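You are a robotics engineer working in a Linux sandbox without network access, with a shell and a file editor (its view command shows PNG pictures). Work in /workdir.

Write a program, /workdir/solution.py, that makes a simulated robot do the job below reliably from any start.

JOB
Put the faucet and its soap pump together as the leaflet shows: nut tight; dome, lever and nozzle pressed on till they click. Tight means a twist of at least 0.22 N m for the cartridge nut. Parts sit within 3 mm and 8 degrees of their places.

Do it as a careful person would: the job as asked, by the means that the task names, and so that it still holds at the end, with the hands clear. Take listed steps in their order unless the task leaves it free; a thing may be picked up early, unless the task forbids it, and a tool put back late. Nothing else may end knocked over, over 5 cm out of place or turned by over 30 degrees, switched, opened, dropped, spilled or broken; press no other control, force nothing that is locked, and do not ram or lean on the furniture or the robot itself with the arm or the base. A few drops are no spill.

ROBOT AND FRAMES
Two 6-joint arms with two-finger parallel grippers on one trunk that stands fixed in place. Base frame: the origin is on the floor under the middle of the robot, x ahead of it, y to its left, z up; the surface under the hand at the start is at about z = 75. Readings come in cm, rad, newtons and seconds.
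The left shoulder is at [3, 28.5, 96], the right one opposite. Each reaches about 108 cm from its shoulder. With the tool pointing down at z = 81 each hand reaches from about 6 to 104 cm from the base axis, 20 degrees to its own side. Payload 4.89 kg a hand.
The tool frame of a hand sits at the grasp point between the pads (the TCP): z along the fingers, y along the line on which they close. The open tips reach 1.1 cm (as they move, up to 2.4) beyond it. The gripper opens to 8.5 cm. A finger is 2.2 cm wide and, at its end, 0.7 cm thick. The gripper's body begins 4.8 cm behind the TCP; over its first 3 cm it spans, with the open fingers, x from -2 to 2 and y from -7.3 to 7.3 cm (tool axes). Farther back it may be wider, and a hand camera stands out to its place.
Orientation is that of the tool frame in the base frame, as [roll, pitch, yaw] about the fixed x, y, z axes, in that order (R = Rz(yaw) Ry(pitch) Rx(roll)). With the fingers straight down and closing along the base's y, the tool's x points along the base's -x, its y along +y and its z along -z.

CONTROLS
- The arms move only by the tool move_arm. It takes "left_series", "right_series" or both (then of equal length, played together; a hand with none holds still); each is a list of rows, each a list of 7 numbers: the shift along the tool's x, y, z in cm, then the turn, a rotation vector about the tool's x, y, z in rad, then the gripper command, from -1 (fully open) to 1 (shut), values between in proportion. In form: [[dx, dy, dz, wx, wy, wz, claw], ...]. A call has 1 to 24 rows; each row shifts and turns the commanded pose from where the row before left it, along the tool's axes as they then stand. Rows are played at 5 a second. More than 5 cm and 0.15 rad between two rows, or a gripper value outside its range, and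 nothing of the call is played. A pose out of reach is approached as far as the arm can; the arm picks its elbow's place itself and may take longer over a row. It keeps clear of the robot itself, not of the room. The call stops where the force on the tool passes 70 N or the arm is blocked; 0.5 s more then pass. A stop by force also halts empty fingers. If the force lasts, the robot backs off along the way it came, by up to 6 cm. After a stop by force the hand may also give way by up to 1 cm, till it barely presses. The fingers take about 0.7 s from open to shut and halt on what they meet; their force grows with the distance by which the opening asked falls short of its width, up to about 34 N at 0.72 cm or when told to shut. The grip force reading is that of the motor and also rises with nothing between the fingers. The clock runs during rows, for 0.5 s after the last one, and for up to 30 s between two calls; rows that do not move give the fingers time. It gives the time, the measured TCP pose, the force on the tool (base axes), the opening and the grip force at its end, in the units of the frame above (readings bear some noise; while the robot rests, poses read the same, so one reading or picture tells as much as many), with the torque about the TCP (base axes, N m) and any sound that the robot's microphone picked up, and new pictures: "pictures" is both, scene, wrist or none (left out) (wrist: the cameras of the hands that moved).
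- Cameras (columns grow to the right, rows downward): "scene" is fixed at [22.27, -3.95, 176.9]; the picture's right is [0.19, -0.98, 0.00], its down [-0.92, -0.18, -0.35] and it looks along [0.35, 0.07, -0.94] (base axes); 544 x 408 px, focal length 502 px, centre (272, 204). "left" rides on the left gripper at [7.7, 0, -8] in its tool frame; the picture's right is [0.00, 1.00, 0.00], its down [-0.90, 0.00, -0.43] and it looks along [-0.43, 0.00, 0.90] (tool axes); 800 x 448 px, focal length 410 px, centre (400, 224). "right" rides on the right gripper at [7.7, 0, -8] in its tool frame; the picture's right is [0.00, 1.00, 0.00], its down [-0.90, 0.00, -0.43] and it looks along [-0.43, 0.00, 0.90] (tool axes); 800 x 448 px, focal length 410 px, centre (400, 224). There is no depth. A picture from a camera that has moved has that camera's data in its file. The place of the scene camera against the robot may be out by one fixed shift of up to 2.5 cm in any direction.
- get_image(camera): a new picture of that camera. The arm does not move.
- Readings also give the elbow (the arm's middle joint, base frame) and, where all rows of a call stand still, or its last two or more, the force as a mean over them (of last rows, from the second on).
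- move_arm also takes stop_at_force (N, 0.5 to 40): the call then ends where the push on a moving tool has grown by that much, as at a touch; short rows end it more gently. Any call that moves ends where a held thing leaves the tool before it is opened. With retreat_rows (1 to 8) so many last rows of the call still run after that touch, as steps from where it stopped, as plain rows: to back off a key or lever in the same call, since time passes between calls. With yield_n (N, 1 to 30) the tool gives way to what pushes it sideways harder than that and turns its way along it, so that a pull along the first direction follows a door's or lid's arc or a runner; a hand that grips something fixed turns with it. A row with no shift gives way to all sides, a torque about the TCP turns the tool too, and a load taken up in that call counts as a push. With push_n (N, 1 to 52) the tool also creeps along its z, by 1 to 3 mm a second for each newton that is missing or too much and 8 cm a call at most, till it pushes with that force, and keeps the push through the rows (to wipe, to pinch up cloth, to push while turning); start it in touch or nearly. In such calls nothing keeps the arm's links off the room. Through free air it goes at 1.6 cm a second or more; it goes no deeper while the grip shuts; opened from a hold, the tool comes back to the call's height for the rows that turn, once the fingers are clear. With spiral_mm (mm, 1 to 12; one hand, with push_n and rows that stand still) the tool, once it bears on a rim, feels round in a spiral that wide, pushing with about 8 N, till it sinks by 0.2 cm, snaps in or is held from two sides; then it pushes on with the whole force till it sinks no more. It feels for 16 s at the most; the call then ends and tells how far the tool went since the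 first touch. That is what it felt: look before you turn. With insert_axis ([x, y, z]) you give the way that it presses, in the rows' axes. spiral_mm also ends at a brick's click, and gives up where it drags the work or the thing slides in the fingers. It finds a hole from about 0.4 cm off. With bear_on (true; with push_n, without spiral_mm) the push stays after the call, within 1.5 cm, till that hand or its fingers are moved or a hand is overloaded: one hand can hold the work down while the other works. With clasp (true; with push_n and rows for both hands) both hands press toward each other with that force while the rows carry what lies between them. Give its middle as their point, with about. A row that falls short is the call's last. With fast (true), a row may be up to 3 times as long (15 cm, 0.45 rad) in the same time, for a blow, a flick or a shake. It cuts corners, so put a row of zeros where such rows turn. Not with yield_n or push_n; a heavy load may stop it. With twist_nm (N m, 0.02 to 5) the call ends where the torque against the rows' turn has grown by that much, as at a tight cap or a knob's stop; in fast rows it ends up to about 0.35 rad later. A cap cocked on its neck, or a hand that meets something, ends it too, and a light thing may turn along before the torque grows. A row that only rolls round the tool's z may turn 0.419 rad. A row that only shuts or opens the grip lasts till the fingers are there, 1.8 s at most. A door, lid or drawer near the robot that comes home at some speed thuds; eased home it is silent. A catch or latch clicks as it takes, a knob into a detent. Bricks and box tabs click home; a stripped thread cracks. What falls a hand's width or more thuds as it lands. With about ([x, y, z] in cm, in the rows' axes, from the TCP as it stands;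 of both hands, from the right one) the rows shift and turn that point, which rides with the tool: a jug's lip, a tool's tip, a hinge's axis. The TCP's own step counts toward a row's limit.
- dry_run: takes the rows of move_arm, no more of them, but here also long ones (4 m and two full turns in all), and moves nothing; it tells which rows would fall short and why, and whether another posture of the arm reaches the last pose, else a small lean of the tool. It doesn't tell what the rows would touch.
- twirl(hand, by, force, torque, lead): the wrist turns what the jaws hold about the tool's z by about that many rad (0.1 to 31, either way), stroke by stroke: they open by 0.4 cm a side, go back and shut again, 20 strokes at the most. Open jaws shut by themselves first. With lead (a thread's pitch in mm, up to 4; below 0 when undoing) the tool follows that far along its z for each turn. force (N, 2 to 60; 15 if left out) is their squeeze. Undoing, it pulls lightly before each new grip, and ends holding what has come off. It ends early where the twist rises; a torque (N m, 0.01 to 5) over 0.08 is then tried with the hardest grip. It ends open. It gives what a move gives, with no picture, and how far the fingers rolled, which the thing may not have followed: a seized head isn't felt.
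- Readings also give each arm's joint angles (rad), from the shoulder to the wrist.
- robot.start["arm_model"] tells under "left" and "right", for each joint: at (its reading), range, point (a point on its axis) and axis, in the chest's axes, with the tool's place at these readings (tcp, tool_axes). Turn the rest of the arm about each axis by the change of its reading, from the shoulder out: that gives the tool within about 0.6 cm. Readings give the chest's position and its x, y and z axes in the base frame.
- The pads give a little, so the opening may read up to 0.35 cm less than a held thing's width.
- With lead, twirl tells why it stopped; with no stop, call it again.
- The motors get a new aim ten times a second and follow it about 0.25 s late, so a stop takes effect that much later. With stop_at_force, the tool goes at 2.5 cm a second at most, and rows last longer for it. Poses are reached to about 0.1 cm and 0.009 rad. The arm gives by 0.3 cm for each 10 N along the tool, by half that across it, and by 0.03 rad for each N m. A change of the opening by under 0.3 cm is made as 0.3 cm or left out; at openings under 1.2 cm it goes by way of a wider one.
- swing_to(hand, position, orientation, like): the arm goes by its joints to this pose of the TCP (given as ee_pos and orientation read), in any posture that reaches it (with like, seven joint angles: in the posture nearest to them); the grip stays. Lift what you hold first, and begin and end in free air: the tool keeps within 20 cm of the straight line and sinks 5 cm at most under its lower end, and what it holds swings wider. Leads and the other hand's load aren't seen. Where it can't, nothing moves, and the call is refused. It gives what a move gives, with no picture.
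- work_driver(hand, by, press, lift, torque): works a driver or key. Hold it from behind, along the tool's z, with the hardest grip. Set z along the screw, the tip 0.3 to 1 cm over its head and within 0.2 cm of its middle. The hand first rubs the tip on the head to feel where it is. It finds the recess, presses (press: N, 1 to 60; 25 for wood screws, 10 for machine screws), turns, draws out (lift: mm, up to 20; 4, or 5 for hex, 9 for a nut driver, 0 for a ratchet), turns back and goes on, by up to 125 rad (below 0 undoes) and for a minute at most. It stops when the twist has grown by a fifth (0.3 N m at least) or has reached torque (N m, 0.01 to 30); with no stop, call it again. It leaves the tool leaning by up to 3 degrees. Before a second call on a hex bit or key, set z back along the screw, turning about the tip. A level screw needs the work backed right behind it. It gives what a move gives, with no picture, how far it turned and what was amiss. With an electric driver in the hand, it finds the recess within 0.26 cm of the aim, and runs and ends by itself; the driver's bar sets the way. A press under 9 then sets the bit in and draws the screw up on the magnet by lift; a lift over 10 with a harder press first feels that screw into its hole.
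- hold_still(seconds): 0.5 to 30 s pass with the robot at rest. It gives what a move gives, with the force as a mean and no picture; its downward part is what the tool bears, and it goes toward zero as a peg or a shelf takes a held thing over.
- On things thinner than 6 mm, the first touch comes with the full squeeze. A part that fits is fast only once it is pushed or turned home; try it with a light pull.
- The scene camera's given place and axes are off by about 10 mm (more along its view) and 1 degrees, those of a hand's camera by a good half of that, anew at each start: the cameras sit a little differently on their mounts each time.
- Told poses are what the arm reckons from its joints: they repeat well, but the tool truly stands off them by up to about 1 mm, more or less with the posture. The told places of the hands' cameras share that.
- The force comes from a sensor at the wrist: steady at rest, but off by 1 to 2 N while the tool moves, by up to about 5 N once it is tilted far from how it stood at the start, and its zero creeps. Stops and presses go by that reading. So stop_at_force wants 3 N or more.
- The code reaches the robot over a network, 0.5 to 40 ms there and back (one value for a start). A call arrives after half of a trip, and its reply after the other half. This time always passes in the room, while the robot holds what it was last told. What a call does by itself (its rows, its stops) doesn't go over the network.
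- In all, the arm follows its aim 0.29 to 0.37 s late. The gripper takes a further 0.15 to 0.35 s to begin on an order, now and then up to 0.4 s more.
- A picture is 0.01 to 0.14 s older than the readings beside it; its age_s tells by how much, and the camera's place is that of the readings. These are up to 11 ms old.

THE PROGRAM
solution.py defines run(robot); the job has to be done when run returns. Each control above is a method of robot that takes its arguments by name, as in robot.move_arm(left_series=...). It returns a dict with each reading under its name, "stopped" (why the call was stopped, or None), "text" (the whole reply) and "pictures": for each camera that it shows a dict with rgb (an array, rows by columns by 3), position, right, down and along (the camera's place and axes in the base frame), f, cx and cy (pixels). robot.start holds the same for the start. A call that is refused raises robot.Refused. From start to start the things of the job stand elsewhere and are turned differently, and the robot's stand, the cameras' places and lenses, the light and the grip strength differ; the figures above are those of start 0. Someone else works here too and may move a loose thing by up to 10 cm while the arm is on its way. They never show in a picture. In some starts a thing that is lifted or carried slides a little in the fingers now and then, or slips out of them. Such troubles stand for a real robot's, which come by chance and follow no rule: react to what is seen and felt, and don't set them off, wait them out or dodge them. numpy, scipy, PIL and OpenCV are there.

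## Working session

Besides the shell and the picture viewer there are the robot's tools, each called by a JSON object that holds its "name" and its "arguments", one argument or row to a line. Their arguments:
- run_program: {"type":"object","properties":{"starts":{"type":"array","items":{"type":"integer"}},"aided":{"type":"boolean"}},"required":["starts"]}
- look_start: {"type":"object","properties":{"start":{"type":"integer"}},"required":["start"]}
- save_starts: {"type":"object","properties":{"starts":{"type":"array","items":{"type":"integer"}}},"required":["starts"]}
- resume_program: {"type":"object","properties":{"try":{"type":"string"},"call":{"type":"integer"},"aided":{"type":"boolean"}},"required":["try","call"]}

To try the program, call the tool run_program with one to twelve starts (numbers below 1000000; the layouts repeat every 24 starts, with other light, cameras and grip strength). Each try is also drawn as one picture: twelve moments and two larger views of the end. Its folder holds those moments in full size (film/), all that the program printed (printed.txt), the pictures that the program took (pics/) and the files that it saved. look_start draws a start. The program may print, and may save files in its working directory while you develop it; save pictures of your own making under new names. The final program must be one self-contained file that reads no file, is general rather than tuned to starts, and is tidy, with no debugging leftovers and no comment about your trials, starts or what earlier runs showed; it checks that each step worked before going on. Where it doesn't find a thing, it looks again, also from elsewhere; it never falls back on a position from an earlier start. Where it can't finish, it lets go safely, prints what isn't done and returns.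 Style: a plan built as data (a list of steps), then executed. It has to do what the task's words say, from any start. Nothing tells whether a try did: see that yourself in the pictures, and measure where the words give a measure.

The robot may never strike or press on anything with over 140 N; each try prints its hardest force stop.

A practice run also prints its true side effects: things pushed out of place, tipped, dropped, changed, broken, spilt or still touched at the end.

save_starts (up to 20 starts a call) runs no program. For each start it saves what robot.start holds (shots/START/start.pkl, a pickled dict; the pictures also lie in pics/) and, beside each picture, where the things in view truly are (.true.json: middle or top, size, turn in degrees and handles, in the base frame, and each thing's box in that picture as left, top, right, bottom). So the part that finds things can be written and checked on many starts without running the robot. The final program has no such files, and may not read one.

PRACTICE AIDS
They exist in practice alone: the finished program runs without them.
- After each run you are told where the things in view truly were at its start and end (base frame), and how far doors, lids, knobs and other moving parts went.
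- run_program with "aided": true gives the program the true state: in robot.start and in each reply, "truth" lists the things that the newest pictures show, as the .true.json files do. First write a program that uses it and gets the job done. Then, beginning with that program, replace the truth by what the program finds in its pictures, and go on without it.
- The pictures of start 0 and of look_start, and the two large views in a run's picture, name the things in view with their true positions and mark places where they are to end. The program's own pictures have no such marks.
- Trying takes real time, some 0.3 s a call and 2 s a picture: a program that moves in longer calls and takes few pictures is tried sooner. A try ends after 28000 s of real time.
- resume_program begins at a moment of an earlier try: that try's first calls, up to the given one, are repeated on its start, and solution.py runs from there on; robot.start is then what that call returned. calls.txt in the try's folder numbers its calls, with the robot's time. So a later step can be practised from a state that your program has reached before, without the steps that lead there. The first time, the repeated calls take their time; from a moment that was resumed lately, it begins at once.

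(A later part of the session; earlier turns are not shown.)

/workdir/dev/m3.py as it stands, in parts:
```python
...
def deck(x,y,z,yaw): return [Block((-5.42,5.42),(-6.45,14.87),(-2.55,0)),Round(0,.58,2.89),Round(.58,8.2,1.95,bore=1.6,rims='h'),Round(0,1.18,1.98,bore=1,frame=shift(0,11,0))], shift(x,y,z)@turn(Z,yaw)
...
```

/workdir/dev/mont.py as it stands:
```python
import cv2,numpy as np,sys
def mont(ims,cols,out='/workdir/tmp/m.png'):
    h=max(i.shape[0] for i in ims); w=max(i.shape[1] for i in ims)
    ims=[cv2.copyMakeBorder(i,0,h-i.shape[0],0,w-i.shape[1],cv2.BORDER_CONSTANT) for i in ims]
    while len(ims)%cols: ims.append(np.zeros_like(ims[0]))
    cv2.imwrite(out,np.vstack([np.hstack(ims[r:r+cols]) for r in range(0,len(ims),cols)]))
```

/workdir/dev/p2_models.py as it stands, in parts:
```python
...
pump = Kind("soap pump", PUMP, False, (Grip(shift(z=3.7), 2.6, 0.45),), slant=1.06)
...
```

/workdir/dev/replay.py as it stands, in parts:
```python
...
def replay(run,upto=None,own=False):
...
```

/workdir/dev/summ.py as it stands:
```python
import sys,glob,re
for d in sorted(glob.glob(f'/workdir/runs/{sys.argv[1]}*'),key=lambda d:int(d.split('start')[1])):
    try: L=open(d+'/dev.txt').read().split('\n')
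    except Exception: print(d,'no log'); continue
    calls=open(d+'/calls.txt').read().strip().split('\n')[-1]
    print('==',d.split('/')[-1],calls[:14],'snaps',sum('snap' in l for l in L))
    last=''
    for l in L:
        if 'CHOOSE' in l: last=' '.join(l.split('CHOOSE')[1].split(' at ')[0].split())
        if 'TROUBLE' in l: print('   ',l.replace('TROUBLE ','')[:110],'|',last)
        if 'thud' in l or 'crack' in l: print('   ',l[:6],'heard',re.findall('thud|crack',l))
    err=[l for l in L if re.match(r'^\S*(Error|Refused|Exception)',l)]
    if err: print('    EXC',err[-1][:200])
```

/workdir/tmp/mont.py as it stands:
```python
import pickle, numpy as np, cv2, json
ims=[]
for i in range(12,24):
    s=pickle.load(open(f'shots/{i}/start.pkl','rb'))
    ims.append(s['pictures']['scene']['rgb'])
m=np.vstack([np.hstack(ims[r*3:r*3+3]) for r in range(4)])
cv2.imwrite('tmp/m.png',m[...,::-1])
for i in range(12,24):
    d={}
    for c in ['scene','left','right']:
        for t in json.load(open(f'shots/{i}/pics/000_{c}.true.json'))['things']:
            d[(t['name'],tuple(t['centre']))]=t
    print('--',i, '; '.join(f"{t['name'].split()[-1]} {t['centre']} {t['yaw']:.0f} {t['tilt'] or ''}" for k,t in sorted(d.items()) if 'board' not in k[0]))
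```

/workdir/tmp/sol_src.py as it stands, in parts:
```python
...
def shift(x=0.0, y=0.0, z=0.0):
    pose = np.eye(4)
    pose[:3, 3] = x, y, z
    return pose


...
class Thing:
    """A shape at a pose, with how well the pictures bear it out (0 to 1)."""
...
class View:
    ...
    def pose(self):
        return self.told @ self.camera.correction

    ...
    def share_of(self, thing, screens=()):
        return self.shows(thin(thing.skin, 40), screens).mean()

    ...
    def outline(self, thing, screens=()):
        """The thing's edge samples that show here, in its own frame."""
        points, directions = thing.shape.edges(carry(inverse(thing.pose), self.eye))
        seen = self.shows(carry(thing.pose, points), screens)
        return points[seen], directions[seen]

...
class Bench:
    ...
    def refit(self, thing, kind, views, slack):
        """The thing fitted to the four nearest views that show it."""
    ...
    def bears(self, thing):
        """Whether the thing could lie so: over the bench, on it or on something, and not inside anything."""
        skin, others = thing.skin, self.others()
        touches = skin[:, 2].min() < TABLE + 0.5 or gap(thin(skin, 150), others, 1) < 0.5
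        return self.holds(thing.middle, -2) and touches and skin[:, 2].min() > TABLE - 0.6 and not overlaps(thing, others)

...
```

```bash
cd /workdir; python dev/summ.py 016; grep -n "STEP soap" -A70 runs/016_start29/dev.txt | cut -c1-210 | head -110
```

```text
== 016_start0 294 776.5 s mo snaps 3
== 016_start12 314 822.1 s mo snaps 3
    [208] the part slipped out of the fingers | lever right cost 3.2
== 016_start22 266 724.9 s mo snaps 3
== 016_start25 272 745.2 s mo snaps 3
== 016_start27 234 635.4 s mo snaps 3
== 016_start29 1320 3946.4 s  snaps 2
    [139] the bearing ring does not sit right | bearing ring left cost 2.8
    [380] the soap pump is not where it was | soap pump right cost 14.8
    [514] the soap pump is not where it was | soap pump right cost 11.1
    [648] the soap pump is not where it was | soap pump right cost 9.8
    [782] the soap pump is not where it was | soap pump right cost 47.2
    [915] the soap pump is not where it was | soap pump right cost 14.4
    [1049] the soap pump is not where it was | soap pump right cost 11.3
    [1184] the soap pump is not where it was | soap pump right cost 19.6
    [1319] the soap pump is not where it was | soap pump right cost 17.0
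363:[271] STEP soap pump into its flange 0
364-[309] EXAMINE soap pump at [83.29 19.16 83.27] -> 0.3 [82.95 16.48 83.77] lean 80.0 cpu 5
365-[316] EXAMINE soap pump at [81.22  0.55 79.01] -> 0.35 [83.99 -4.51 83.34] lean 91.0 cpu 5
366-[323] EXAMINE soap pump at [82.6  -9.34 83.26] -> 0.37 [83.71 -6.31 84.04] lean 70.0 cpu 8
367-[362] EXAMINE soap pump at [83.28 19.15 83.27] -> 0.31 [83.23 16.23 83.11] lean 96.0 cpu 8
368-[369] EXAMINE soap pump at [81.17  0.65 79.2 ] -> 0.36 [83.75 -4.36 83.38] lean 80.0 cpu 8
369-[376] EXAMINE soap pump at [80.67 12.18 79.07] -> 0.29 [82.84 15.88 83.66] lean 77.0 cpu 6
370-[376] CHOOSE soap pump right cost 27.9 at [84.71 -7.07 82.89] open 0.7 grip 0 slant 35.0 goal [62. -2. 80.] 0.0 spin 150.0 slide [0. 0.] cpu 0.8
371-[376] CHOOSE soap pump right cost 14.8 at [84.71 -7.07 82.89] open 1.4 grip 0 slant 44.0 goal [ 73. -17.  76.] 79.0 spin 135.0 slide [0. 0.] cpu 3.5
372-[380]   fit PUMP 0.35 moved [-0.01 -0.17 -0.14] [-2.1 -0.2  0.4] in deck [-23.34  15.64   0.88]
373-[380] TROUBLE the soap pump is not where it was
374-[391] EXAMINE soap pump at [83.44 -4.15 83.12] -> 0.22 [83.72 -4.23 83.42] lean 80.0 cpu 7
375-[398] EXAMINE soap pump at [84.37 -8.52 84.78] -> 0.27 [83.82 -4.34 83.37] lean 80.0 cpu 8
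376-[405] EXAMINE soap pump at [62.54 -2.72 84.98] -> 0.24 [61.98 -2.38 83.1 ] lean 0.0 cpu 8
377-[444] EXAMINE soap pump at [83.29 19.15 83.29] -> 0.31 [82.96 16.46 83.8 ] lean 79.0 cpu 10
378-[451] EXAMINE soap pump at [81.22  0.53 79.04] -> 0.35 [83.71 -4.44 83.71] lean 74.0 cpu 7
379-[458] EXAMINE soap pump at [80.26 11.93 79.3 ] -> 0.31 [82.45 16.87 84.19] lean 126.0 cpu 8
380-[497] EXAMINE soap pump at [83.32 19.17 83.34] -> 0.3 [82.96 16.46 83.81] lean 79.0 cpu 10
381-[504] EXAMINE soap pump at [81.17  0.67 79.16] -> 0.35 [83.6  -4.43 83.41] lean 108.0 cpu 8
382-[511] EXAMINE soap pump at [82.65 -9.34 83.2 ] -> 0.38 [83.73 -6.31 84.02] lean 69.0 cpu 8
383-[511] CHOOSE soap pump right cost 11.1 at [84.71 -8.85 82.98] open 1.4 grip 0 slant 44.0 goal [62. -2. 80.] 0.0 spin -45.0 slide [0. 0.] cpu 2.5
384-[514]   fit PUMP 0.29 moved [0.08 0.04 0.17] [-0.6 -0.   0.2] in deck [-23.04  17.19   0.96]
385-[514] TROUBLE the soap pump is not where it was
386-[524] EXAMINE soap pump at [83.41 -4.05 83.21] -> 0.29 [84.1  -2.81 83.27] lean 95.0 cpu 9
387-[531] EXAMINE soap pump at [84.33 -8.36 85.12] -> 0.26 [83.75 -6.12 84.05] lean 69.0 cpu 11
388-[538] EXAMINE soap pump at [62.65 -2.6  85.13] -> 0.26 [61.99 -2.42 83.1 ] lean 0.0 cpu 11
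389-[577] EXAMINE soap pump at [81.14  0.68 79.21] -> 0.35 [83.71 -4.36 83.39] lean 82.0 cpu 5
390-[584] EXAMINE soap pump at [83.34 19.13 83.33] -> 0.3 [83.33 14.31 83.63] lean 91.0 cpu 6
391-[591] EXAMINE soap pump at [82.68 -9.35 83.18] -> 0.38 [84.57 -8.01 84.02] lean 49.0 cpu 6
392-[630] EXAMINE soap pump at [83.32 19.15 83.37] -> 0.3 [83.32 14.13 83.63] lean 88.0 cpu 5
393-[637] EXAMINE soap pump at [81.24  0.51 78.98] -> 0.37 [84.01 -4.54 83.3 ] lean 90.0 cpu 8
394-[644] EXAMINE soap pump at [82.62 -9.36 83.25] -> 0.38 [83.7  -6.32 84.05] lean 70.0 cpu 8
395-[644] CHOOSE soap pump right cost 12.2 at [84.69 -8.87 83.03] open 1.4 grip 0 slant 44.0 goal [62. -2. 80.] 0.0 spin 135.0 slide [0. 0.] cpu 1.9
396-[644] CHOOSE soap pump right cost 9.8 at [84.69 -8.87 83.03] open 1.4 grip 0 slant 44.0 goal [ 73. -15.  75.] 0.0 spin 135.0 slide [0. 0.] cpu 5.7
397-[648]   fit PUMP 0.32 moved [ 0.05 -0.1   0.1 ] [-0.3 -0.1  0.1] in deck [-23.18  17.23   1.03]
398-[648] TROUBLE the soap pump is not where it was
399-[659] EXAMINE soap pump at [83.38 -4.   83.18] -> 0.28 [84.07 -8.77 83.61] lean 107.0 cpu 11
400-[666] EXAMINE soap pump at [84.18 -8.75 84.83] -> 0.26 [83.77 -6.12 84.06] lean 70.0 cpu 9
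401-[673] EXAMINE soap pump at [62.59 -2.58 85.07] -> 0.23 [61.99 -2.38 83.1 ] lean 0.0 cpu 11
402-[712] EXAMINE soap pump at [83.3  19.16 83.25] -> 0.29 [83.31 14.29 83.64] lean 89.0 cpu 10
403-[719] EXAMINE soap pump at [81.22  0.55 79.02] -> 0.35 [83.46 -4.54 83.5 ] lean 72.0 cpu 8
404-[726] EXAMINE soap pump at [82.68 -9.34 83.19] -> 0.38 [84.28 -7.08 83.56] lean 95.0 cpu 8
405-[765] EXAMINE soap pump at [83.33 19.15 83.34] -> 0.3 [82.95 16.43 83.78] lean 80.0 cpu 11
406-[772] EXAMINE soap pump at [81.16  0.66 79.15] -> 0.36 [83.76 -4.36 83.41] lean 80.0 cpu 8
407-[779] EXAMINE soap pump at [84.48 -9.28 84.97] -> 0.4 [84.33 -7.01 83.49] lean 94.0 cpu 8
408-[779] CHOOSE soap pump right cost 48.7 at [83.98 -4.12 83.7 ] open 0.7 grip 0 slant 45.0 goal [ 72. -12.  76.] 79.0 spin 52.0 slide [-2.5 -0. ] cpu 4.9
409-[779] CHOOSE soap pump right cost 47.2 at [83.98 -4.12 83.7 ] open 0.7 grip 0 slant 45.0 goal [ 73. -12.  76.] 79.0 spin 43.0 slide [-2.5 -0. ] cpu 3.5
410-[779] CHOOSE soap pump right cost 47.2 at [83.98 -4.12 83.7 ] open 0.7 grip 0 slant 45.0 goal [ 73. -12.  76.] 79.0 spin 43.0 slide [-2.5 -0. ] cpu 3.2
411-[779] CHOOSE soap pump right cost 47.2 at [83.98 -4.12 83.7 ] open 0.7 grip 0 slant 45.0 goal [ 73. -12.  76.] 79.0 spin 43.0 slide [-2.5 -0. ] cpu 3.7
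412-[782]   fit PUMP 0.35 moved [ 0.02 -0.13 -0.15] [-1.7 -0.1 -0.1] in deck [-22.25  12.49   1.69]
413-[782] TROUBLE the soap pump is not where it was
414-[792] EXAMINE soap pump at [83.43 -4.25 83.17] -> 0.31 [84.47 -7.12 83.48] lean 94.0 cpu 10
415-[799] EXAMINE soap pump at [84.34 -9.36 84.84] -> 0.27 [84.46 -6.96 83.49] lean 94.0 cpu 9
416-[806] EXAMINE soap pump at [62.68 -3.25 84.67] -> 0.21 [61.98 -2.4  83.08] lean 0.0 cpu 12
417-[845] EXAMINE soap pump at [81.17  0.65 79.2 ] -> 0.36 [83.74 -4.36 83.37] lean 81.0 cpu 10
418-[852] EXAMINE soap pump at [83.35 19.15 83.34] -> 0.3 [83.33 14.36 83.67] lean 92.0 cpu 11
419-[859] EXAMINE soap pump at [82.7  -9.35 83.2 ] -> 0.38 [84.34 -7.05 83.46] lean 93.0 cpu 9
420-[898] EXAMINE soap pump at [83.32 19.14 83.38] -> 0.3 [83.31 14.12 83.64] lean 89.0 cpu 9
421-[905] EXAMINE soap pump at [81.23  0.51 78.9 ] -> 0.36 [83.7  -4.45 83.77] lean 73.0 cpu 9
422-[912] EXAMINE soap pump at [82.61 -9.34 83.27] -> 0.36 [83.47 -4.52 84.89] lean 175.0 cpu 10
423-[912] CHOOSE soap pump right cost 14.4 at [83.49 -4.77 87.8 ] open 1.4 grip 0 slant 44.0 goal [ 75. -16.  77.] 95.0 spin -30.0 slide [0. 0.] cpu 8.9
424-[915]   fit PUMP 0.23 moved [ 0.18 -0.11  0.02] [ 0.1 -0.1 -0.4] in deck [-21.7   13.25   5.78]
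425-[915] TROUBLE the soap pump is not where it was
426-[925] EXAMINE soap pump at [83.41 -4.15 83.17] -> 0.31 [84.49 -8.37 84.21] lean 55.0 cpu 8
427-[932] EXAMINE soap pump at [84.12 -9.03 85.07] -> 0.26 [83.37 -4.37 84.88] lean 175.0 cpu 6
428-[939] EXAMINE soap pump at [62.66 -2.47 85.14] -> 0.24 [61.97 -2.34 83.07] lean 0.0 cpu 8
429-[978] EXAMINE soap pump at [83.3  19.15 83.24] -> 0.31 [82.96 16.43 83.76] lean 80.0 cpu 8
430-[985] EXAMINE soap pump at [81.23  0.53 79.03] -> 0.36 [83.83 -4.28 83.27] lean 81.0 cpu 8
431-[992] EXAMINE soap pump at [82.1  -5.63 83.15] -> 0.4 [84.18 -7.17 83.49] lean 101.0 cpu 7
432-[1031] EXAMINE soap pump at [83.34 19.15 83.33] -> 0.29 [83.32 14.35 83.64] lean 91.0 cpu 7
433-[1038] EXAMINE soap pump at [81.24  0.51 78.94] -> 0.37 [84.02 -4.42 83.94] lean 65.0 cpu 7
```

```bash
cd /workdir; head -40 runs/016_start29/dev.txt | cut -c1-200; cat dev/p3_vision.py; cat dev/replay.py dev/raw.py
```

```text
[0] STEP find the deck and the parts 0
[53] EXAMINE soap pump at [83.32 19.12 83.41] -> 0.31 [82.95 16.42 83.81] lean 80.0 cpu 8
[60] EXAMINE soap pump at [81.27  0.52 79.03] -> 0.37 [83.32 -4.59 83.22] lean 78.0 cpu 10
[67] EXAMINE soap pump at [82.23 -5.57 82.92] -> 0.38 [84.21 -7.16 83.45] lean 95.0 cpu 6
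[67] STEP lower bearing ring over the body 0
[67] CHOOSE bearing ring left cost 2.8 at [42.35 11.94 74.97] open 1.4 grip 0 slant 0.0 goal [62.  9. 83.] 0.0 spin 165.0 slide [0. 0.] cpu 1.5
[69]   fit RING 0.85 moved [-0.06 -0.04  0.05] [-0.1 -0.3 -0.2] in deck [19.32 -3.34 -6.98]
[69]   fit NOZZLE 0.58 moved [-0.01  0.07 -0.  ] [-0.  0.  0.] in deck [13.07 -5.34 -6.97]
[69]   fit RING 0.85 moved [0. 0. 0.] [-0. -0. -0.] in deck [19.32 -3.34 -6.98]
[71] move_arm l 13 {'stop_at_force': 5.0} pos [42.23, 11.88, 78.84] F [0.1, -0.3, 0.3] w 6.52 0.1 
[72] move_arm l 5 {'stop_at_force': 5.0} pos [42.26, 11.89, 77.22] F [0.0, -0.2, 0.4] w 6.52 0.0 
[73]   fit RING 0.89 moved [-0.01 -0.03  0.01] [-0.1 -0.2 -0.2] in deck [19.33 -3.31 -6.97]
[74] move_arm l 1 {} pos [42.25, 11.89, 77.23] F [0.1, -0.3, 0.6] w 5.04 30.2 
[78]   fit RING 0.87 moved [-0.04  0.02  0.03] [-0.2 -0.3 -0. ] in deck [ 0.04 -0.02  9.44]
[78]   fit DECK 0.82 moved [ 0.13 -0.02  0.  ] [-0.  -0.   0.1] in deck [ 0.13 -0.02  0.  ]
[80] move_arm l 4 {'stop_at_force': 5.0} pos [61.49, 8.46, 92.7] F [0.3, 0.0, 0.6] w 5.04 30.4 
[81] move_arm l 17 {'stop_at_force': 5.0} pos [61.45, 8.53, 86.15] F [1.0, -0.6, 0.3] w 5.04 30.7 stopped in row 17 (left hand): touch
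[82] move_arm l 1 {} pos [61.46, 8.52, 86.28] F [0.5, 0.1, 0.2] w 5.96 0.0 
[84]   fit RING 0.89 moved [ 0.17 -0.01  0.14] [0.2 1.1 0. ] in deck [ 0.17 -0.01  0.94]
[84]   fit RING 0.66 moved [0.16 0.02 0.05] [0.5 0.3 0.1] in deck [0.16 0.02 1.45]
[84] STEP make room for the spout 0
[84] CHOOSE cartridge left cost 8.8 at [52.21  5.67 75.06] open 1.4 grip 0 slant 15.0 goal [62.  9. 87.] 0.0 spin 15.0 slide [ 0.  -0.7] cpu 4.9
[84] CHOOSE cartridge left cost 4.6 at [52.21  5.67 75.06] open 1.4 grip 0 slant 0.0 goal [ 46. -11.  75.] 0.0 spin -105.0 slide [0. 0.] cpu 18.1
[84] CHOOSE cartridge left cost 4.6 at [52.21  5.67 75.06] open 1.4 grip 0 slant 0.0 goal [ 46. -11.  75.] 0.0 spin -105.0 slide [0. 0.] cpu 15.4
[86]   fit CARTRIDGE 0.74 moved [ 0.03 -0.06  0.  ] [ 0.3 -0.   0.4] in deck [ 9.44  2.91 -6.94]
[86]   fit CARTRIDGE 0.72 moved [-0.    0.01 -0.  ] [ 0.  -0.1 -0.2] in deck [ 9.43  2.91 -6.94]
[86]   fit CARTRIDGE 0.74 moved [ 0.01 -0.    0.  ] [  0.1  -0.2 -14.2] in deck [ 9.43  2.93 -6.93]
[86]   fit RING 0.76 moved [-0.04 -0.   -0.  ] [ 0. -0.  0.] in deck [10.91 12.37 -6.94]
[86]   fit NOZZLE 0.61 moved [-0.03  0.07 -0.  ] [ 0.  -0.   0.6] in deck [13.07 -5.33 -6.97]
[86]   fit CARTRIDGE 0.74 moved [ 0.  0. -0.] [ 0.  -0.  -0.4] in deck [ 9.43  2.92 -6.94]
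[88] move_arm l 13 {'stop_at_force': 5.0} pos [52.07, 5.62, 82.82] F [0.6, -0.3, 0.4] w 3.56 0.0 
[89] move_arm l 5 {'stop_at_force': 5.0} pos [52.16, 5.63, 81.36] F [0.0, -0.4, 0.2] w 3.56 0.0 
[90]   fit CARTRIDGE 0.65 moved [ 0.01  0.02 -0.01] [ 0.4 -0.1  0.7] in deck [ 9.42  2.92 -6.95]
[91] move_arm l 1 {} pos [52.16, 5.63, 81.37] F [0.2, -0.4, 0.6] w 2.2 30.7 
[94]   fit CARTRIDGE 0.77 moved [ 0.04  0.03 -0.15] [ 0.3 -0.1  0.7] in deck [15.94 19.88 -5.68]
[94]   fit CARTRIDGE 0.77 moved [ 0.02  0.01 -0.12] [-0.1  0.1 -0.1] in deck [15.95 19.86 -5.65]
[94]   fit CARTRIDGE 0.75 moved [0.04 0.11 0.34] [-0.4  0.2 -0.4] in deck [15.88 19.92 -5.89]
[94]   fit CARTRIDGE 0.5 moved [0.12 0.44 0.25] [ 3.8 -0.6  0.3] in deck [15.64 20.16 -6.69]
[94]   fit CARTRIDGE 0.41 moved [-0.03 -0.21 -0.17] [-1.1  0.1  0. ] in deck [16.12 19.69 -5.  ]
[94]   fit CARTRIDGE 0.42 moved [-0.18 -0.73 -0.04] [-5.8  1.3 -0.6] in deck [16.   19.8  -5.57]


# -------------------------------------------------------------------------------------- vision

BINS = 8
CELL = 0.3
LEVEL = 0.4


@dataclass(eq=False)
class Thing:
    """A shape at a pose, with how well the pictures bear it out (0 to 1)."""
    shape: Shape
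    pose: np.ndarray
    score: float = 0.0

    @property
    def middle(self):
        return carry(self.pose, self.shape.middle)

    @property
    def skin(self):
        return carry(self.pose, self.shape.skin)

    def hides(self, points, eye):
        back = inverse(self.pose)
        return self.shape.hides(carry(back, points), carry(back, eye))

    def distance(self, points):
        return self.shape.distance(carry(inverse(self.pose), points))


@dataclass
class Camera:
    """How a hand camera truly sits against its told place."""
    correction: np.ndarray = field(default_factory=lambda: np.eye(4))


def ramp(values, zero, one):
    return np.clip((values - zero) / (one - zero), 0, 1)


def edge_strength(tensor, nx, ny):
    """The gradient along a normal, less what runs across it."""
    along = tensor[..., 0] * nx * nx + 2 * tensor[..., 1] * nx * ny + tensor[..., 2] * ny * ny
    return np.sqrt(np.maximum(3 * along - 2 * (tensor[..., 0] + tensor[..., 2]), 0))


def saturate(strength):
    return strength ** 2 / (strength ** 2 + 49)


class View:
    """One picture of a hand camera, turned into edge and tint evidence."""

    def __init__(self, picture, camera, tool, opening):
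        self.camera, self.tool = camera, tool
        self.told = shift(*picture["position"])
        self.told[:3, :3] = Rotation.from_matrix(np.c_[picture["right"], picture["down"], picture["along"]]).as_matrix()
        self.focal, self.centre = picture["f"], np.array([picture["cx"], picture["cy"]]) - 0.5
        self.fingers = Thing(fingers(round(opening, 1)), tool)
        rgb = cv2.GaussianBlur(np.asarray(picture["rgb"], np.float32), (0, 0), 0.8)
        self.size = np.array(rgb.shape[1::-1])
        layers = np.dstack([rgb, 2 * rgb[..., 1] - rgb[..., 0] - rgb[..., 2]])
        gx, gy = (cv2.Sobel(layers, -1, dx, 1 - dx, scale=1 / 8) for dx in (1, 0))
        gain = 220 / (cv2.GaussianBlur(rgb[..., 1], (0, 0), 6) + 60)
        self.tensor = np.dstack([(a * b).sum(2) * gain ** 2 for a, b in ((gx, gx), (gx, gy), (gy, gy))])
        red, green, blue = np.log(rgb + 8).transpose(2, 0, 1)
        greenness, warmth = green - (red + blue) / 2, red - blue
        bench = ramp(greenness, 0.04, 0.08) * ramp(abs(warmth), 0.45, 0.3)
        warmth = warmth - (np.median(warmth[bench > 0.9]) if np.any(bench > 0.9) else 0)
        plain = (1 - bench) * ramp(abs(warmth), 0.35, 0.2)
        glare = ramp(rgb.min(2), 195, 225)
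        tints = {BRASS: np.maximum(ramp(warmth, 0.45, 0.8), 0.7 * glare), BLUE: ramp(warmth, -0.25, -0.55),
                 PLAIN: np.maximum(plain, 0.7 * glare), BENCH: np.maximum(bench, 0.6 * glare),
                 WOOD: np.maximum(ramp(warmth, 0.12, 0.25) * ramp(warmth, 1.1, 0.8), 0.6 * glare)}
        self.tints = np.dstack([(255 * tints[tint]).astype(np.uint8) for tint in sorted(tints)])

    @property
    def pose(self):
        return self.told @ self.camera.correction

    @property
    def eye(self):
        return self.pose[:3, 3]

    def project(self, points):
        local = carry(inverse(self.pose), points)
        return local[..., :2] / np.maximum(local[..., 2:], 0.5) * self.focal + self.centre

    def holds(self, pixels, margin=2):
        return np.all((pixels > margin) & (pixels < self.size - 1 - margin), axis=-1)

    def shows(self, points, screens=()):
        """Which points lie in the picture, behind neither the fingers nor a screen."""
        seen = self.holds(self.project(points))
        for screen in (self.fingers, *screens):
            if seen.any():
                seen[seen] = ~screen.hides(points[seen], self.eye)
        return seen

    def share_of(self, thing, screens=()):
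        return self.shows(thin(thing.skin, 40), screens).mean()

    def tint_at(self, points, tints):
        pixels = np.rint(self.project(points)).astype(int)
        return self.tints[pixels[:, 1], pixels[:, 0], tints] / 255

    def outline(self, thing, screens=()):
        """The thing's edge samples that show here, in its own frame."""
        points, directions = thing.shape.edges(carry(inverse(thing.pose), self.eye))
        seen = self.shows(carry(thing.pose, points), screens)
        return points[seen], directions[seen]

    def match(self, points, directions, width):
        """For edge samples: their picture normals, the offsets of the edges near them, and trust in those."""
        pixels = self.project(points)
        along = self.project(points + 0.01 * directions) - pixels
        normals = np.c_[-along[:, 1], along[:, 0]] / (norm(along)[:, None] + 1e-12)
        steps = np.arange(-int(2.5 * width + 2), int(2.5 * width + 2) + 0.1, 0.5 if width < 3 else 1.0)
        probes = (pixels[:, None] + steps[:, None] * normals[:, None]).astype(np.float32)
        strength = edge_strength(cv2.remap(self.tensor, probes, None, cv2.INTER_CUBIC), normals[:, :1], normals[:, 1:])
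        before, here, after = strength[:, :-2], strength[:, 1:-1], strength[:, 2:]
        peak = (here > before) & (here >= after)
        fraction = np.where(peak, 0.5 * (before - after) / np.minimum(before - 2 * here + after, -1e-6), 0)
        offsets = steps[1:-1] + fraction * (steps[1] - steps[0])
        weights = peak * saturate(here) * np.exp(-0.5 * (offsets / width) ** 2)
        total = weights.sum(1)
        return normals, (weights * offsets).sum(1) / (total + 1e-9), np.minimum(total, 1)

    def open_area(self, screens, height):
        """A picture mask of where points at this height are not covered by the fingers or a screen."""
        mask = np.full(self.size[::-1], 255, np.uint8)
        for screen in (self.fingers, *screens):
            for solid in screen.shape.solids:
                points = carry(screen.pose, solid.skin(2.0))
                points = points[(points[:, 2] > height + 0.3) & (carry(inverse(self.pose), points)[:, 2] > 0.5)]
                if len(points) > 2:
                    cv2.fillConvexPoly(mask, cv2.convexHull(self.project(points).astype(np.int32)), 0)
        return cv2.erode(mask, np.ones((5, 5), np.uint8))

    def level_edges(self):
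        """For each direction bin, how near each pixel is to a level edge that runs that way."""
        pose = self.pose
        spot = pose[:3, 3] + pose[:3, 2] * (pose[2, 3] - TABLE) / max(-pose[2, 2], 0.3)
        size = 2 * max(1, round(0.1 * self.focal / norm(spot - pose[:3, 3]))) + 1
        maps = []
        for angle in np.arange(BINS) * np.pi / BINS:
            dx, dy = self.project(spot + turn(Z, angle)[:3, 0]) - self.project(spot)
            strength = edge_strength(self.tensor, *np.float32([-dy, dx] / np.hypot(dx, dy)))
            maps.append(cv2.dilate((255 * saturate(0.7 * strength)).astype(np.uint8), np.ones((size, size), np.uint8)))
        return np.dstack(maps)


def fit(thing, views, slack, widths, screens=(), axes=None, camera=None):
    """The thing moved till its edges lie on those in the views.

    slack is how far it may shift along and turn about the axes (of the base, by default); widths are
    the search ranges in pixels, one for each round. A given camera is calibrated along the way.
    """
    pivot = shift(*thing.middle) if axes is None else axes
    stiffness = 1 / np.r_[slack, [1.0] * 3, [0.02] * 3] ** 2
    twist, moved = np.zeros(6), thing
    for round_, width in enumerate(widths):
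        if round_ % 3 == 0:
            outlines = [view.outline(moved, screens) for view in views]
        state = np.r_[twist, np.zeros(6) if camera is None else to_twist(camera.correction)]
        hessian, pull = np.diag(stiffness), -stiffness * state
        for view, (points, directions) in zip(views, outlines):
            if len(points) == 0:
                continue
            points = carry(moved.pose, points)
            normals, offsets, trust = view.match(points, directions @ moved.pose[:3, :3].T, width)
            local = carry(inverse(view.pose), points)
            slope = np.c_[normals, -np.sum(normals * local[:, :2], axis=1) / local[:, 2]] * view.focal / local[:, 2:]
            slope_at_pivot = slope @ view.pose[:3, :3].T @ pivot[:3, :3]
            jacobian = np.c_[slope_at_pivot, np.cross(carry(inverse(pivot), points) - twist[:3], slope_at_pivot),
                             np.c_[slope, np.cross(local, slope)] * -float(view.camera is camera)]
            weighted = jacobian.T * (trust / (trust + 0.3) / (3 * max(width, 1)) ** 2)
            hessian, pull = hessian + weighted @ jacobian, pull + weighted @ offsets
        step = np.linalg.solve(hessian, pull)
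        twist = np.r_[twist[:3] + step[:3], rotvec(turn(step[3:6]) @ turn(twist[3:]))]
        moved = Thing(thing.shape, pivot @ from_twist(twist) @ inverse(pivot) @ thing.pose)
        if camera is not None:
            camera.correction = camera.correction @ from_twist(step[6:])
    moved.score = support(moved, views, screens)
    return moved


def support(thing, views, screens=(), rivals=()):
    """How well the views show the thing's edges and tints, from 0 to 1; edges that the rivals explain do not count."""
    edges, tints = [], []
    for view in views:
        points, directions = view.outline(thing, screens)
        for rival in rivals:
            theirs = carry(rival.pose, rival.shape.edges(carry(inverse(rival.pose), view.eye), 0.08)[0])
            apart = cKDTree(view.project(theirs[view.shows(theirs, set(rivals) - {rival})])).query(
                view.project(carry(thing.pose, points)))[0] > 0.18 * view.focal / norm(thing.middle - view.eye)
            points, directions = points[apart], directions[apart]
        if len(points):
            width = max(1.0, 0.06 * view.focal / norm(thing.middle - view.eye))
            edges.append(view.match(carry(thing.pose, points), directions @ thing.pose[:3, :3].T, width)[2])
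        points, kinds = top_face(thing)
        seen = view.shows(points, (thing, *screens))
        tints.append(view.tint_at(points[seen], kinds[seen]))
    if sum(map(len, edges)) < 20 or sum(map(len, tints)) < 3:
        return 0.0
    return np.concatenate(edges).mean() * (0.4 + 0.6 * np.concatenate(tints).mean())


def top_face(thing):
    """Points well inside what shows of a thing from straight above, with their tints."""
    skin = thing.skin
    low, high = skin.min(0), skin.max(0)
    step = np.clip(np.sqrt(np.prod((high - low)[:2])) / 14, 0.2, 1.5)
    grid = np.mgrid[low[0]:high[0]:step, low[1]:high[1]:step].reshape(2, -1).T
    points = np.c_[grid, np.full(len(grid), high[2] + 0.1)]
    live = np.arange(len(points))
    while len(live):
        drop = thing.distance(points[live])
        points[live, 2] -= np.where(drop > 0.02, np.maximum(drop, 0.06), 0)
        live = live[(drop > 0.02) & (points[live, 2] > low[2])]
    points = points[thing.distance(points - 0.18 * Z) < -0.08]
    local = carry(inverse(thing.pose), points)
    nearest = np.argmin([solid.distance(local) for solid in thing.shape.solids], axis=0)
    return points, np.array([solid.tint for solid in thing.shape.solids])[nearest]


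class Atlas:
    """The views laid over each other on a grid of the table, one map for each height."""

    def __init__(self, views, low, high, screens=(), rim=13.0):
        self.views, self.screens = views, screens
        self.rim = int(rim / CELL) + 1
        self.origin = np.asarray(low, float)[:2]
        self.cells = np.ceil((np.asarray(high)[:2] - self.origin) / CELL).astype(int) + 1
        self.evidence = [np.dstack([view.level_edges(), view.tints]) for view in views]
        self.maps = {}

    def level(self, index):
        if index not in self.maps:
            height = TABLE + index * LEVEL
            grid = np.indices(self.cells + 2 * self.rim).transpose(1, 2, 0) - self.rim
            points = np.dstack([self.origin + CELL * grid, np.full(grid.shape[:2], height)])
            total = np.zeros((*grid.shape[:2], self.evidence[0].shape[2]), np.float32)
            weights = np.zeros(grid.shape[:2], np.float32)
            for view, evidence in zip(self.views, self.evidence):
                pixels = view.project(points).astype(np.float32)
                steepness = (view.eye[2] - height) / norm(view.eye - points)
                weight = cv2.remap(view.open_area(self.screens, height), pixels, None, cv2.INTER_NEAREST) / 255
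                weight = (weight * steepness ** 4).astype(np.float32)
                total += weight[..., None] * cv2.remap(evidence, pixels, None, cv2.INTER_NEAREST)
                weights += weight
            mean = (total + 0.05 * 70) / (weights[..., None] + 0.05)
            self.maps[index] = np.ascontiguousarray(mean.transpose(2, 0, 1).astype(np.uint16))
        return self.maps[index]

    def mean(self, points, channels):
        """For each cell, the mean evidence at the points if they were laid down there."""
        total = np.zeros(self.cells, np.uint16)
        corners = np.rint(points[:, :2] / CELL).astype(int) + self.rim
        levels = np.rint((points[:, 2] - TABLE) / LEVEL).astype(int)
        for (i, j), level, channel in zip(corners, levels, channels):
            total += self.level(level)[channel, i:i + self.cells[0], j:j + self.cells[1]]
        return total.astype(np.float32) / (255 * max(len(points), 1))

    def search(self, shape, rests, yaws, count, possible=lambda thing: True):
        """The likeliest few places of the shape in one of its resting poses."""
        found = []
        for rest in rests:
            rest = shift(*-carry(rest, shape.middle)[:2]) @ rest
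            points, directions = shape.edges(carry(inverse(rest), (TABLE + 300) * Z))
            points, directions = carry(rest, points), directions @ rest[:3, :3].T
            level = np.flatnonzero(abs(directions[:, 2]) < 0.6)
            level = thin(level, 120)
            points, angles = points[level], heading(directions[level].T)
            face, kinds = (thin(column, 30) for column in top_face(Thing(shape, rest)))
            best, best_yaw = np.zeros(self.cells, np.float32), np.zeros(self.cells)
            for yaw in yaws:
                edges = self.mean(carry(turn(Z, yaw), points), np.rint((angles + yaw) * BINS / np.pi).astype(int) % BINS)
                score = edges * (0.3 + 0.7 * self.mean(carry(turn(Z, yaw), face), BINS + kinds))
                best_yaw[score > best] = yaw
                best = np.maximum(best, score)
            peaks = np.argwhere(best == cv2.dilate(best, np.ones((7, 7), np.uint8)))
            found += [(best[i, j], i, j, best_yaw[i, j], rest) for i, j in peaks[np.argsort(-best[tuple(peaks.T)])[:200]]]
        likely = (Thing(shape, shift(*(self.origin + CELL * np.array([i, j]))) @ turn(Z, yaw) @ rest, score)
                  for score, i, j, yaw, rest in sorted(found, key=lambda place: -place[0]))
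        return list(itertools.islice(filter(possible, likely), count))


def gap(points, things, enough=6.0):
    """The least distance from the points to any of the things, up to enough."""
    for thing in things:
        near = points[norm(points - thing.middle) < thing.shape.reach + enough]
        if len(near):
            enough = min(enough, thing.distance(near).min())
    return enough


def overlaps(thing, others):
    skin = thin(thing.skin, 150)
    return any(np.mean(other.distance(skin) < 0.1) > 0.2 for other in others
               if norm(other.middle - thing.middle) < other.shape.reach + thing.shape.reach)


def thin(items, count):
    return items[np.linspace(0, len(items) - 1, min(count, len(items))).astype(int)]


def all_yaws(shape):
    return np.linspace(-np.pi, np.pi, int(2 * np.pi * shape.reach / 0.45), endpoint=False)
"""Replays a logged run against the current source (or the run's own) and returns the fitter at the end."""
from util import *
import traceback
class End(BaseException): pass
class Fake:
    class Refused(Exception): pass
    def __init__(s,log,upto=None,loud=True): s.log=log; s.i=0; s.start=unpack(log[0][2]); s.upto=upto or len(log)-1; s.loud=loud
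    def __getattr__(s,name):
        def call(**k):
            s.i+=1
            if s.i>s.upto: raise End()
            n,kk,r=s.log[s.i]
            if n!=name or any(('series' in a) and (a not in kk) for a in k): print('diverged at',s.i,n,name); raise End()
            return unpack(r)
        return call
def replay(run,upto=None,own=False):
    d=glob.glob(f'/workdir/runs/{run}')[0]
    if own:
        import util; src=open(d+'/solution.py').read().split('# ---- development wrapper')[0]; util.source=lambda: src
    S=module(); log=pickle.load(open(d+'/log.pkl','rb')); robot=Fake(log,upto); box={}
    init=S.Fitter.__init__
    def new(s,*a): init(s,*a); box['f']=s
    S.Fitter.__init__=new
    vinit=S.View.__init__
    def vnew(s,*a,**k): vinit(s,*a,**k); s.call=robot.i; box.setdefault('views',{})[robot.i]=s
    S.View.__init__=vnew
    tb=None
    try: S.run(robot)
    except End: tb=sys.exc_info()[2]
    except Exception: traceback.print_exc(limit=-3); tb=sys.exc_info()[2]
    frames={}
    while tb: frames[tb.tb_frame.f_code.co_name]=tb.tb_frame.f_locals; tb=tb.tb_next
    return S,box['f'],frames,box.get('views')
"""raw.py scale run:call ... -> plain wrist pictures side by side"""
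from util import *
ims=[]; sc=float(sys.argv[1])
for a in sys.argv[2:]:
    run,calls=a.split(':'); log=pickle.load(open(glob.glob(f'/workdir/runs/{run}')[0]+'/log.pkl','rb'))
    for c in map(int,calls.split(',')):
        n,k,r=log[c]; im=unpack(r)['pictures'][k['camera']]['rgb'][::-1,::-1,::-1]
        im=cv2.resize(im if sc>0 else im[:,140:660],None,fx=abs(sc),fy=abs(sc),interpolation=cv2.INTER_AREA); cv2.putText(im,f'{run[4:]} {c}',(5,im.shape[0]-6),0,.5,(0,255,255),1); ims.append(im)
mont(ims,min(len(ims),1600//ims[0].shape[1]))
```

```bash
cd /workdir; cat dev/util.py; cat > dev/t19.py <<'E'
from replay import *
S,f,fr,views=replay('016_start29',53)
b=f.bench
print('deck',b.deck.pose[:3,3],'leaflet',b.leaflet and (b.leaflet.pose[:3,3],b.leaflet.score))
print(b.outline.reshape(-1,2))
for t,k in b.loose.items(): print(k.name,t.middle,round(t.score,2))
p=S.Thing(S.PUMP,S.shift(48,37.4,75))
print('holds',cv2.pointPolygonTest(b.outline,(48.,37.4),True))
print([(v.call,round(v.share_of(p),2)) for v in f.views])
r=b.refit(p,S.pump,f.views,S.pump.slack); print(r.score,r.middle,b.bears(r))
E
cd dev; python t19.py
```

```text
import sys,glob,pickle,json,time,types; sys.path.insert(0,'/workdir/dev')
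from mont import mont
import numpy as np,cv2
np.set_printoptions(precision=2,suppress=True,linewidth=200)
def source(): return ''.join(open(f).read() for f in sorted(glob.glob('/workdir/dev/p[0-9]_*.py')))
def module():
    m=types.ModuleType('sol'); sys.modules['sol']=m; open('/workdir/tmp/sol_src.py','w').write(source()); exec(compile(source(),'/workdir/tmp/sol_src.py','exec'),m.__dict__)
    init=m.View.__init__
    def new(s,pic,*a,**k): init(s,pic,*a,**k); s.rgb=pic['rgb']
    m.View.__init__=new
    return m
def unpack(rep):
    rep=dict(rep); rep['pictures']={k:{**p,'rgb':cv2.imdecode(p['rgb'],1)} for k,p in rep['pictures'].items()}; return rep
def loadlog(run): return [(n,k,unpack(r)) for n,k,r in pickle.load(open(glob.glob(f'/workdir/runs/{run}*/log.pkl')[0],'rb'))]
def toolpose(S,rep,h):
    P=S.shift(*rep[h+'_ee_pos']); P[:3,:3]=S.Rotation.from_euler('xyz',rep[h+'_orientation']).as_matrix(); return P
def views_of(S,log,cams=None):
    cams=cams or {'left':S.Camera(),'right':S.Camera()}; out=[]; last=log[0][2]
    for i,(n,k,r) in enumerate(log[1:],1):
        if 'left_ee_pos' in r: last=r
        for h,p in r['pictures'].items():
            if h!='scene':
                v=S.View(p,cams[h],toolpose(S,last,h),last[h+'_grip_width']); v.hand=h; v.call=i; v.truth=r.get('truth'); out.append(v)
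    return out,cams
def overlay(S,v,things,crop=None,size=390,screens=()):
    im=np.ascontiguousarray(v.rgb[...,::-1]); M=np.array([[1.,0,0],[0,1,0]])
    if crop is not None:
        t=things[0]; c=v.project(t.middle); w=crop*v.focal/S.norm(t.middle-v.eye); s=size/(2*w)
        M=np.array([[-s,0,s*(c[0]+w)],[0,-s,s*(c[1]+w)]]); im=cv2.warpAffine(im,M,(size,size),flags=cv2.INTER_CUBIC)
    else: im=im.copy()
    for k,t in enumerate(things):
        P,_=v.outline(t,screens)
        for q in v.project(S.carry(t.pose,P))@M[:,:2].T+M[:,2]: cv2.circle(im,(int(round(q[0])),int(round(q[1]))),0 if crop is None else 1,[(255,0,255),(0,0,255),(255,255,0)][k%3],-1)
    return im
def truth_things(S,truth):
    """Things from a truth list (spout pose approximate)."""
    out={}
    shapes={'bearing ring':'RING','swivel spout':'SPOUT','faucet cartridge':'CARTRIDGE','soap pump':'PUMP','cartridge nut':'NUT','dome cover':'DOME','faucet lever':'LEVER','pump nozzle':'NOZZLE','spout rest':'SPOUT_REST','pump block':'PUMP_BLOCK'}
    mids={'SPOUT':(7.35,0,4.2),'LEVER':(3.05,0,1.95),'NOZZLE':(2.25,0,1.2),'CARTRIDGE':(0.17,0,3.24)}
    for t in truth:
        if t['name'] in shapes:
            n=shapes[t['name']]; sh=getattr(S,n); m=mids.get(n,(0,0,t['size'][2]/2))
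            P=S.shift(*t['centre'])@S.turn(S.Z,np.radians(t['yaw']-90))@S.turn(S.Y,np.radians(t.get('tilt',0)))@S.shift(*-np.array(m,float))
            out[n+('2' if n in out else '')]=S.Thing(sh,P); out[list(out)[-1]].tilt=t.get('tilt',0)
    return out
def load009(S,st):
    log=[(n,k,unpack(r)) for n,k,r in pickle.load(open(f'/workdir/runs/009_start{st}/log.pkl','rb'))]
    cal=pickle.load(open(f'/workdir/tmp/cal009_{st}.pkl','rb'))
    vs,cams=views_of(S,log)
    for h in cams: cams[h].correction=cal['cam'][h]
    truth=[]
    for l in [log[0][2]['truth']]+[v.truth or [] for v in vs]:
        for t in l:
            if not any(u['name']==t['name'] and np.linalg.norm(np.subtract(u['centre'],t['centre']))<1 for u in truth): truth.append(t)
    return vs,S.Thing(S.DECK,cal['deck']['right']),truth
def fitdims(S,make,par,cases,widths=(5,3,2,1.5,1,1),fixed=(),prior=.5):
    """make(**par)->solids ; cases: list of (pose, views, screens)"""
    par=dict(par); keys=[k for k in par if k not in fixed]
    def pts(par,eye):
        sol=make(**par); runs=[r for so in sol for r in so.edges(eye,.3)]
        return sol,np.vstack([r[0] for r in runs]),np.vstack([r[1] for r in runs])
    for w in widths:
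        A=[];B=[]
        for pose,views,screens in cases:
            for v in views:
                eye=S.carry(S.inverse(pose),v.eye); sol,P,D=pts(par,eye)
                vis=~S.Shape(sol,step=3).hides(P,eye); vis[vis]=v.shows(S.carry(pose,P[vis]),screens)
                if vis.sum()<3: continue
                Pw=S.carry(pose,P[vis]); n,r,tr=v.match(Pw,D[vis]@pose[:3,:3].T,w); uv=v.project(Pw); J=[]
                for k in keys:
                    for e in (1e-4,-1e-4):
                        _,P2,_=pts({**par,k:par[k]+e},eye)
                        if len(P2)==len(P): break
                    J.append(((v.project(S.carry(pose,P2[vis]))-uv)*n).sum(1)/e)
                ww=np.sqrt(tr/(tr+.3)); A.append(np.array(J).T*ww[:,None]); B.append(r*ww)
        A=np.vstack(A);B=np.concatenate(B)
        dx=np.linalg.solve(A.T@A+np.eye(len(keys))*(w/prior)**2*4,A.T@B)
        for k,d in zip(keys,dx): par[k]+=d
    print({k:round(float(v),2) for k,v in par.items()},'rms',B.std().round(2)); return par
deck [61.6   8.53 82.  ] leaflet (array([79.96,  7.52, 75.  ]), np.float64(0.49767461581012834))
[[ 97.49  40.51]
 [ 96.49  41.51]
 [ 88.99  42.01]
 [ 69.99  42.01]
 [ 68.49  41.51]
 [ 38.99  29.51]
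 [ 37.99  28.51]
 [ 37.49   8.01]
 [ 37.99 -24.49]
 [ 38.49 -46.49]
 [ 39.49 -47.49]
 [ 77.99 -47.49]
 [ 86.49 -44.49]
 [ 96.49 -39.49]
 [ 97.49 -38.49]]
spout rest [61.02 25.54 77.47] 0.76
pump block [67.04 35.57 76.03] 0.54
spout [73.19 10.77 77.69] 0.63
cartridge nut [ 86.93 -32.16  75.91] 0.65
cartridge [52.22  5.49 78.3 ] 0.6
bearing ring [50.72 -3.82 75.46] 0.8
bearing ring [42.35 11.94 75.37] 0.69
dome [ 52.02 -19.2   76.28] 0.64
lever [ 65.25 -19.21  76.88] 0.56
nozzle [49.07 16.11 76.23] 0.51
holds -3.9165060465233394
[(3, np.float64(0.0)), (5, np.float64(0.0)), (7, np.float64(1.0)), (9, np.float64(0.48)), (12, np.float64(0.0)), (14, np.float64(0.0)), (16, np.float64(0.0)), (18, np.float64(0.0)), (22, np.float64(0.0)), (24, np.float64(0.0)), (26, np.float64(1.0)), (28, np.float64(0.0)), (30, np.float64(0.0)), (32, np.float64(1.0)), (34, np.float64(1.0)), (37, np.float64(0.0)), (39, np.float64(0.0)), (42, np.float64(0.0)), (44, np.float64(0.45))]
0.3869909329391024 [48.   37.4  77.97] False
```

View /workdir/runs/016_start29/pics/000_scene.png

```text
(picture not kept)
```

```bash
cd /workdir/dev; python raw.py 0.65 016_start29:7,26,32,34
```

```text
(no output)
```

View /workdir/tmp/m.png

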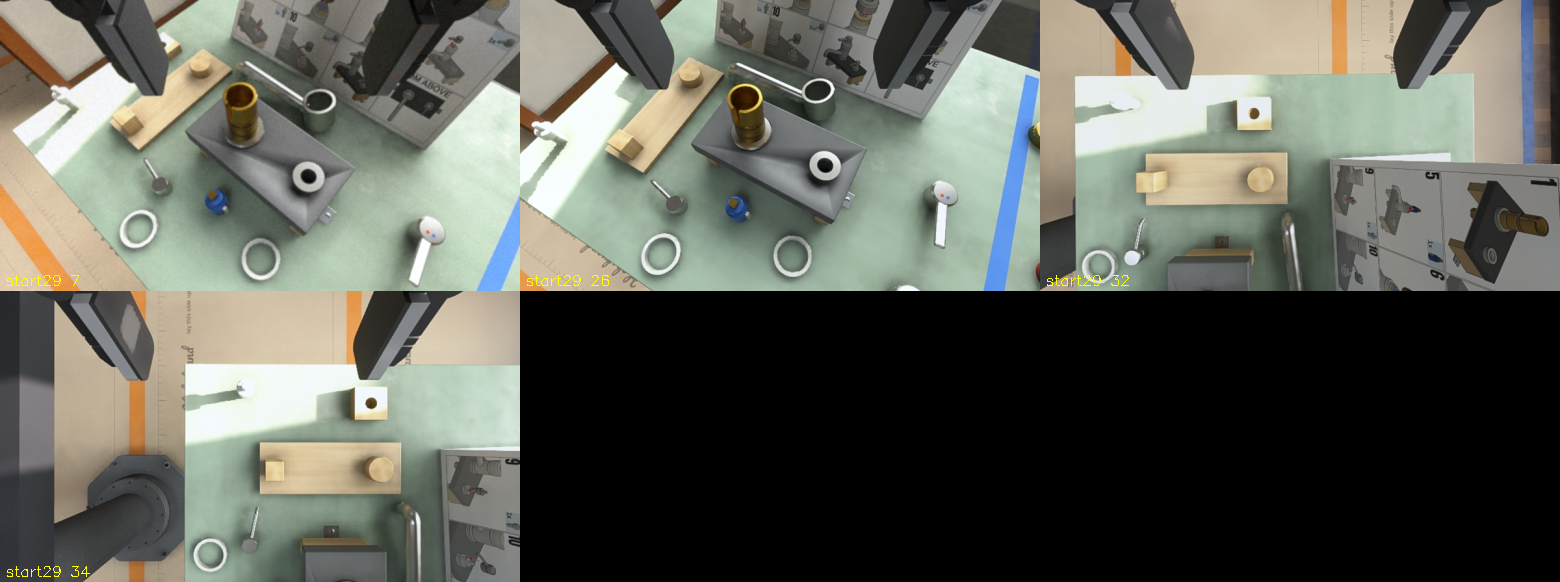

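{"name": "save_starts", "arguments": {
  "starts": [30,31,32,33,34,35,36,37,38,39,40,41,42,43,44,45,46,47,48,49]
}}

```text
shots/30: start.pkl, pics/000_scene.true.json, pics/000_right.true.json, pics/000_left.true.json
shots/31: start.pkl, pics/000_scene.true.json, pics/000_right.true.json, pics/000_left.true.json
shots/32: start.pkl, pics/000_scene.true.json, pics/000_right.true.json, pics/000_left.true.json
shots/33: start.pkl, pics/000_scene.true.json, pics/000_right.true.json, pics/000_left.true.json
shots/34: start.pkl, pics/000_scene.true.json, pics/000_right.true.json, pics/000_left.true.json
shots/35: start.pkl, pics/000_scene.true.json, pics/000_right.true.json, pics/000_left.true.json
shots/36: start.pkl, pics/000_scene.true.json, pics/000_right.true.json, pics/000_left.true.json
shots/37: start.pkl, pics/000_scene.true.json, pics/000_right.true.json, pics/000_left.true.json
shots/38: start.pkl, pics/000_scene.true.json, pics/000_right.true.json, pics/000_left.true.json
shots/39: start.pkl, pics/000_scene.true.json, pics/000_right.true.json, pics/000_left.true.json
shots/40: start.pkl, pics/000_scene.true.json, pics/000_right.true.json, pics/000_left.true.json
shots/41: start.pkl, pics/000_scene.true.json, pics/000_right.true.json, pics/000_left.true.json
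shots/42: start.pkl, pics/000_scene.true.json, pics/000_right.true.json, pics/000_left.true.json
shots/43: start.pkl, pics/000_scene.true.json, pics/000_right.true.json, pics/000_left.true.json
shots/44: start.pkl, pics/000_scene.true.json, pics/000_right.true.json, pics/000_left.true.json
shots/45: start.pkl, pics/000_scene.true.json, pics/000_right.true.json, pics/000_left.true.json
shots/46: start.pkl, pics/000_scene.true.json, pics/000_right.true.json, pics/000_left.true.json
shots/47: start.pkl, pics/000_scene.true.json, pics/000_right.true.json, pics/000_left.true.json
shots/48: start.pkl, pics/000_scene.true.json, pics/000_right.true.json, pics/000_left.true.json
shots/49: start.pkl, pics/000_scene.true.json, pics/000_right.true.json, pics/000_left.true.json
```

```bash
cd /workdir/dev; cat mont.py; cat > sc.py <<'E'
from util import *
ims=[]
for s in map(int,sys.argv[1:]):
    im=cv2.imread(f'/workdir/shots/{s}/pics/000_scene.png'); im=cv2.resize(im,None,fx=.55,fy=.55,interpolation=cv2.INTER_AREA); cv2.putText(im,str(s),(5,im.shape[0]-6),0,.6,(0,0,255),2); ims.append(im)
mont(ims,5)
E
python sc.py $(seq 30 49)
```

```text
import cv2,numpy as np,sys
def mont(ims,cols,out='/workdir/tmp/m.png'):
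    h=max(i.shape[0] for i in ims); w=max(i.shape[1] for i in ims)
    ims=[cv2.copyMakeBorder(i,0,h-i.shape[0],0,w-i.shape[1],cv2.BORDER_CONSTANT) for i in ims]
    while len(ims)%cols: ims.append(np.zeros_like(ims[0]))
    cv2.imwrite(out,np.vstack([np.hstack(ims[r:r+cols]) for r in range(0,len(ims),cols)]))
```

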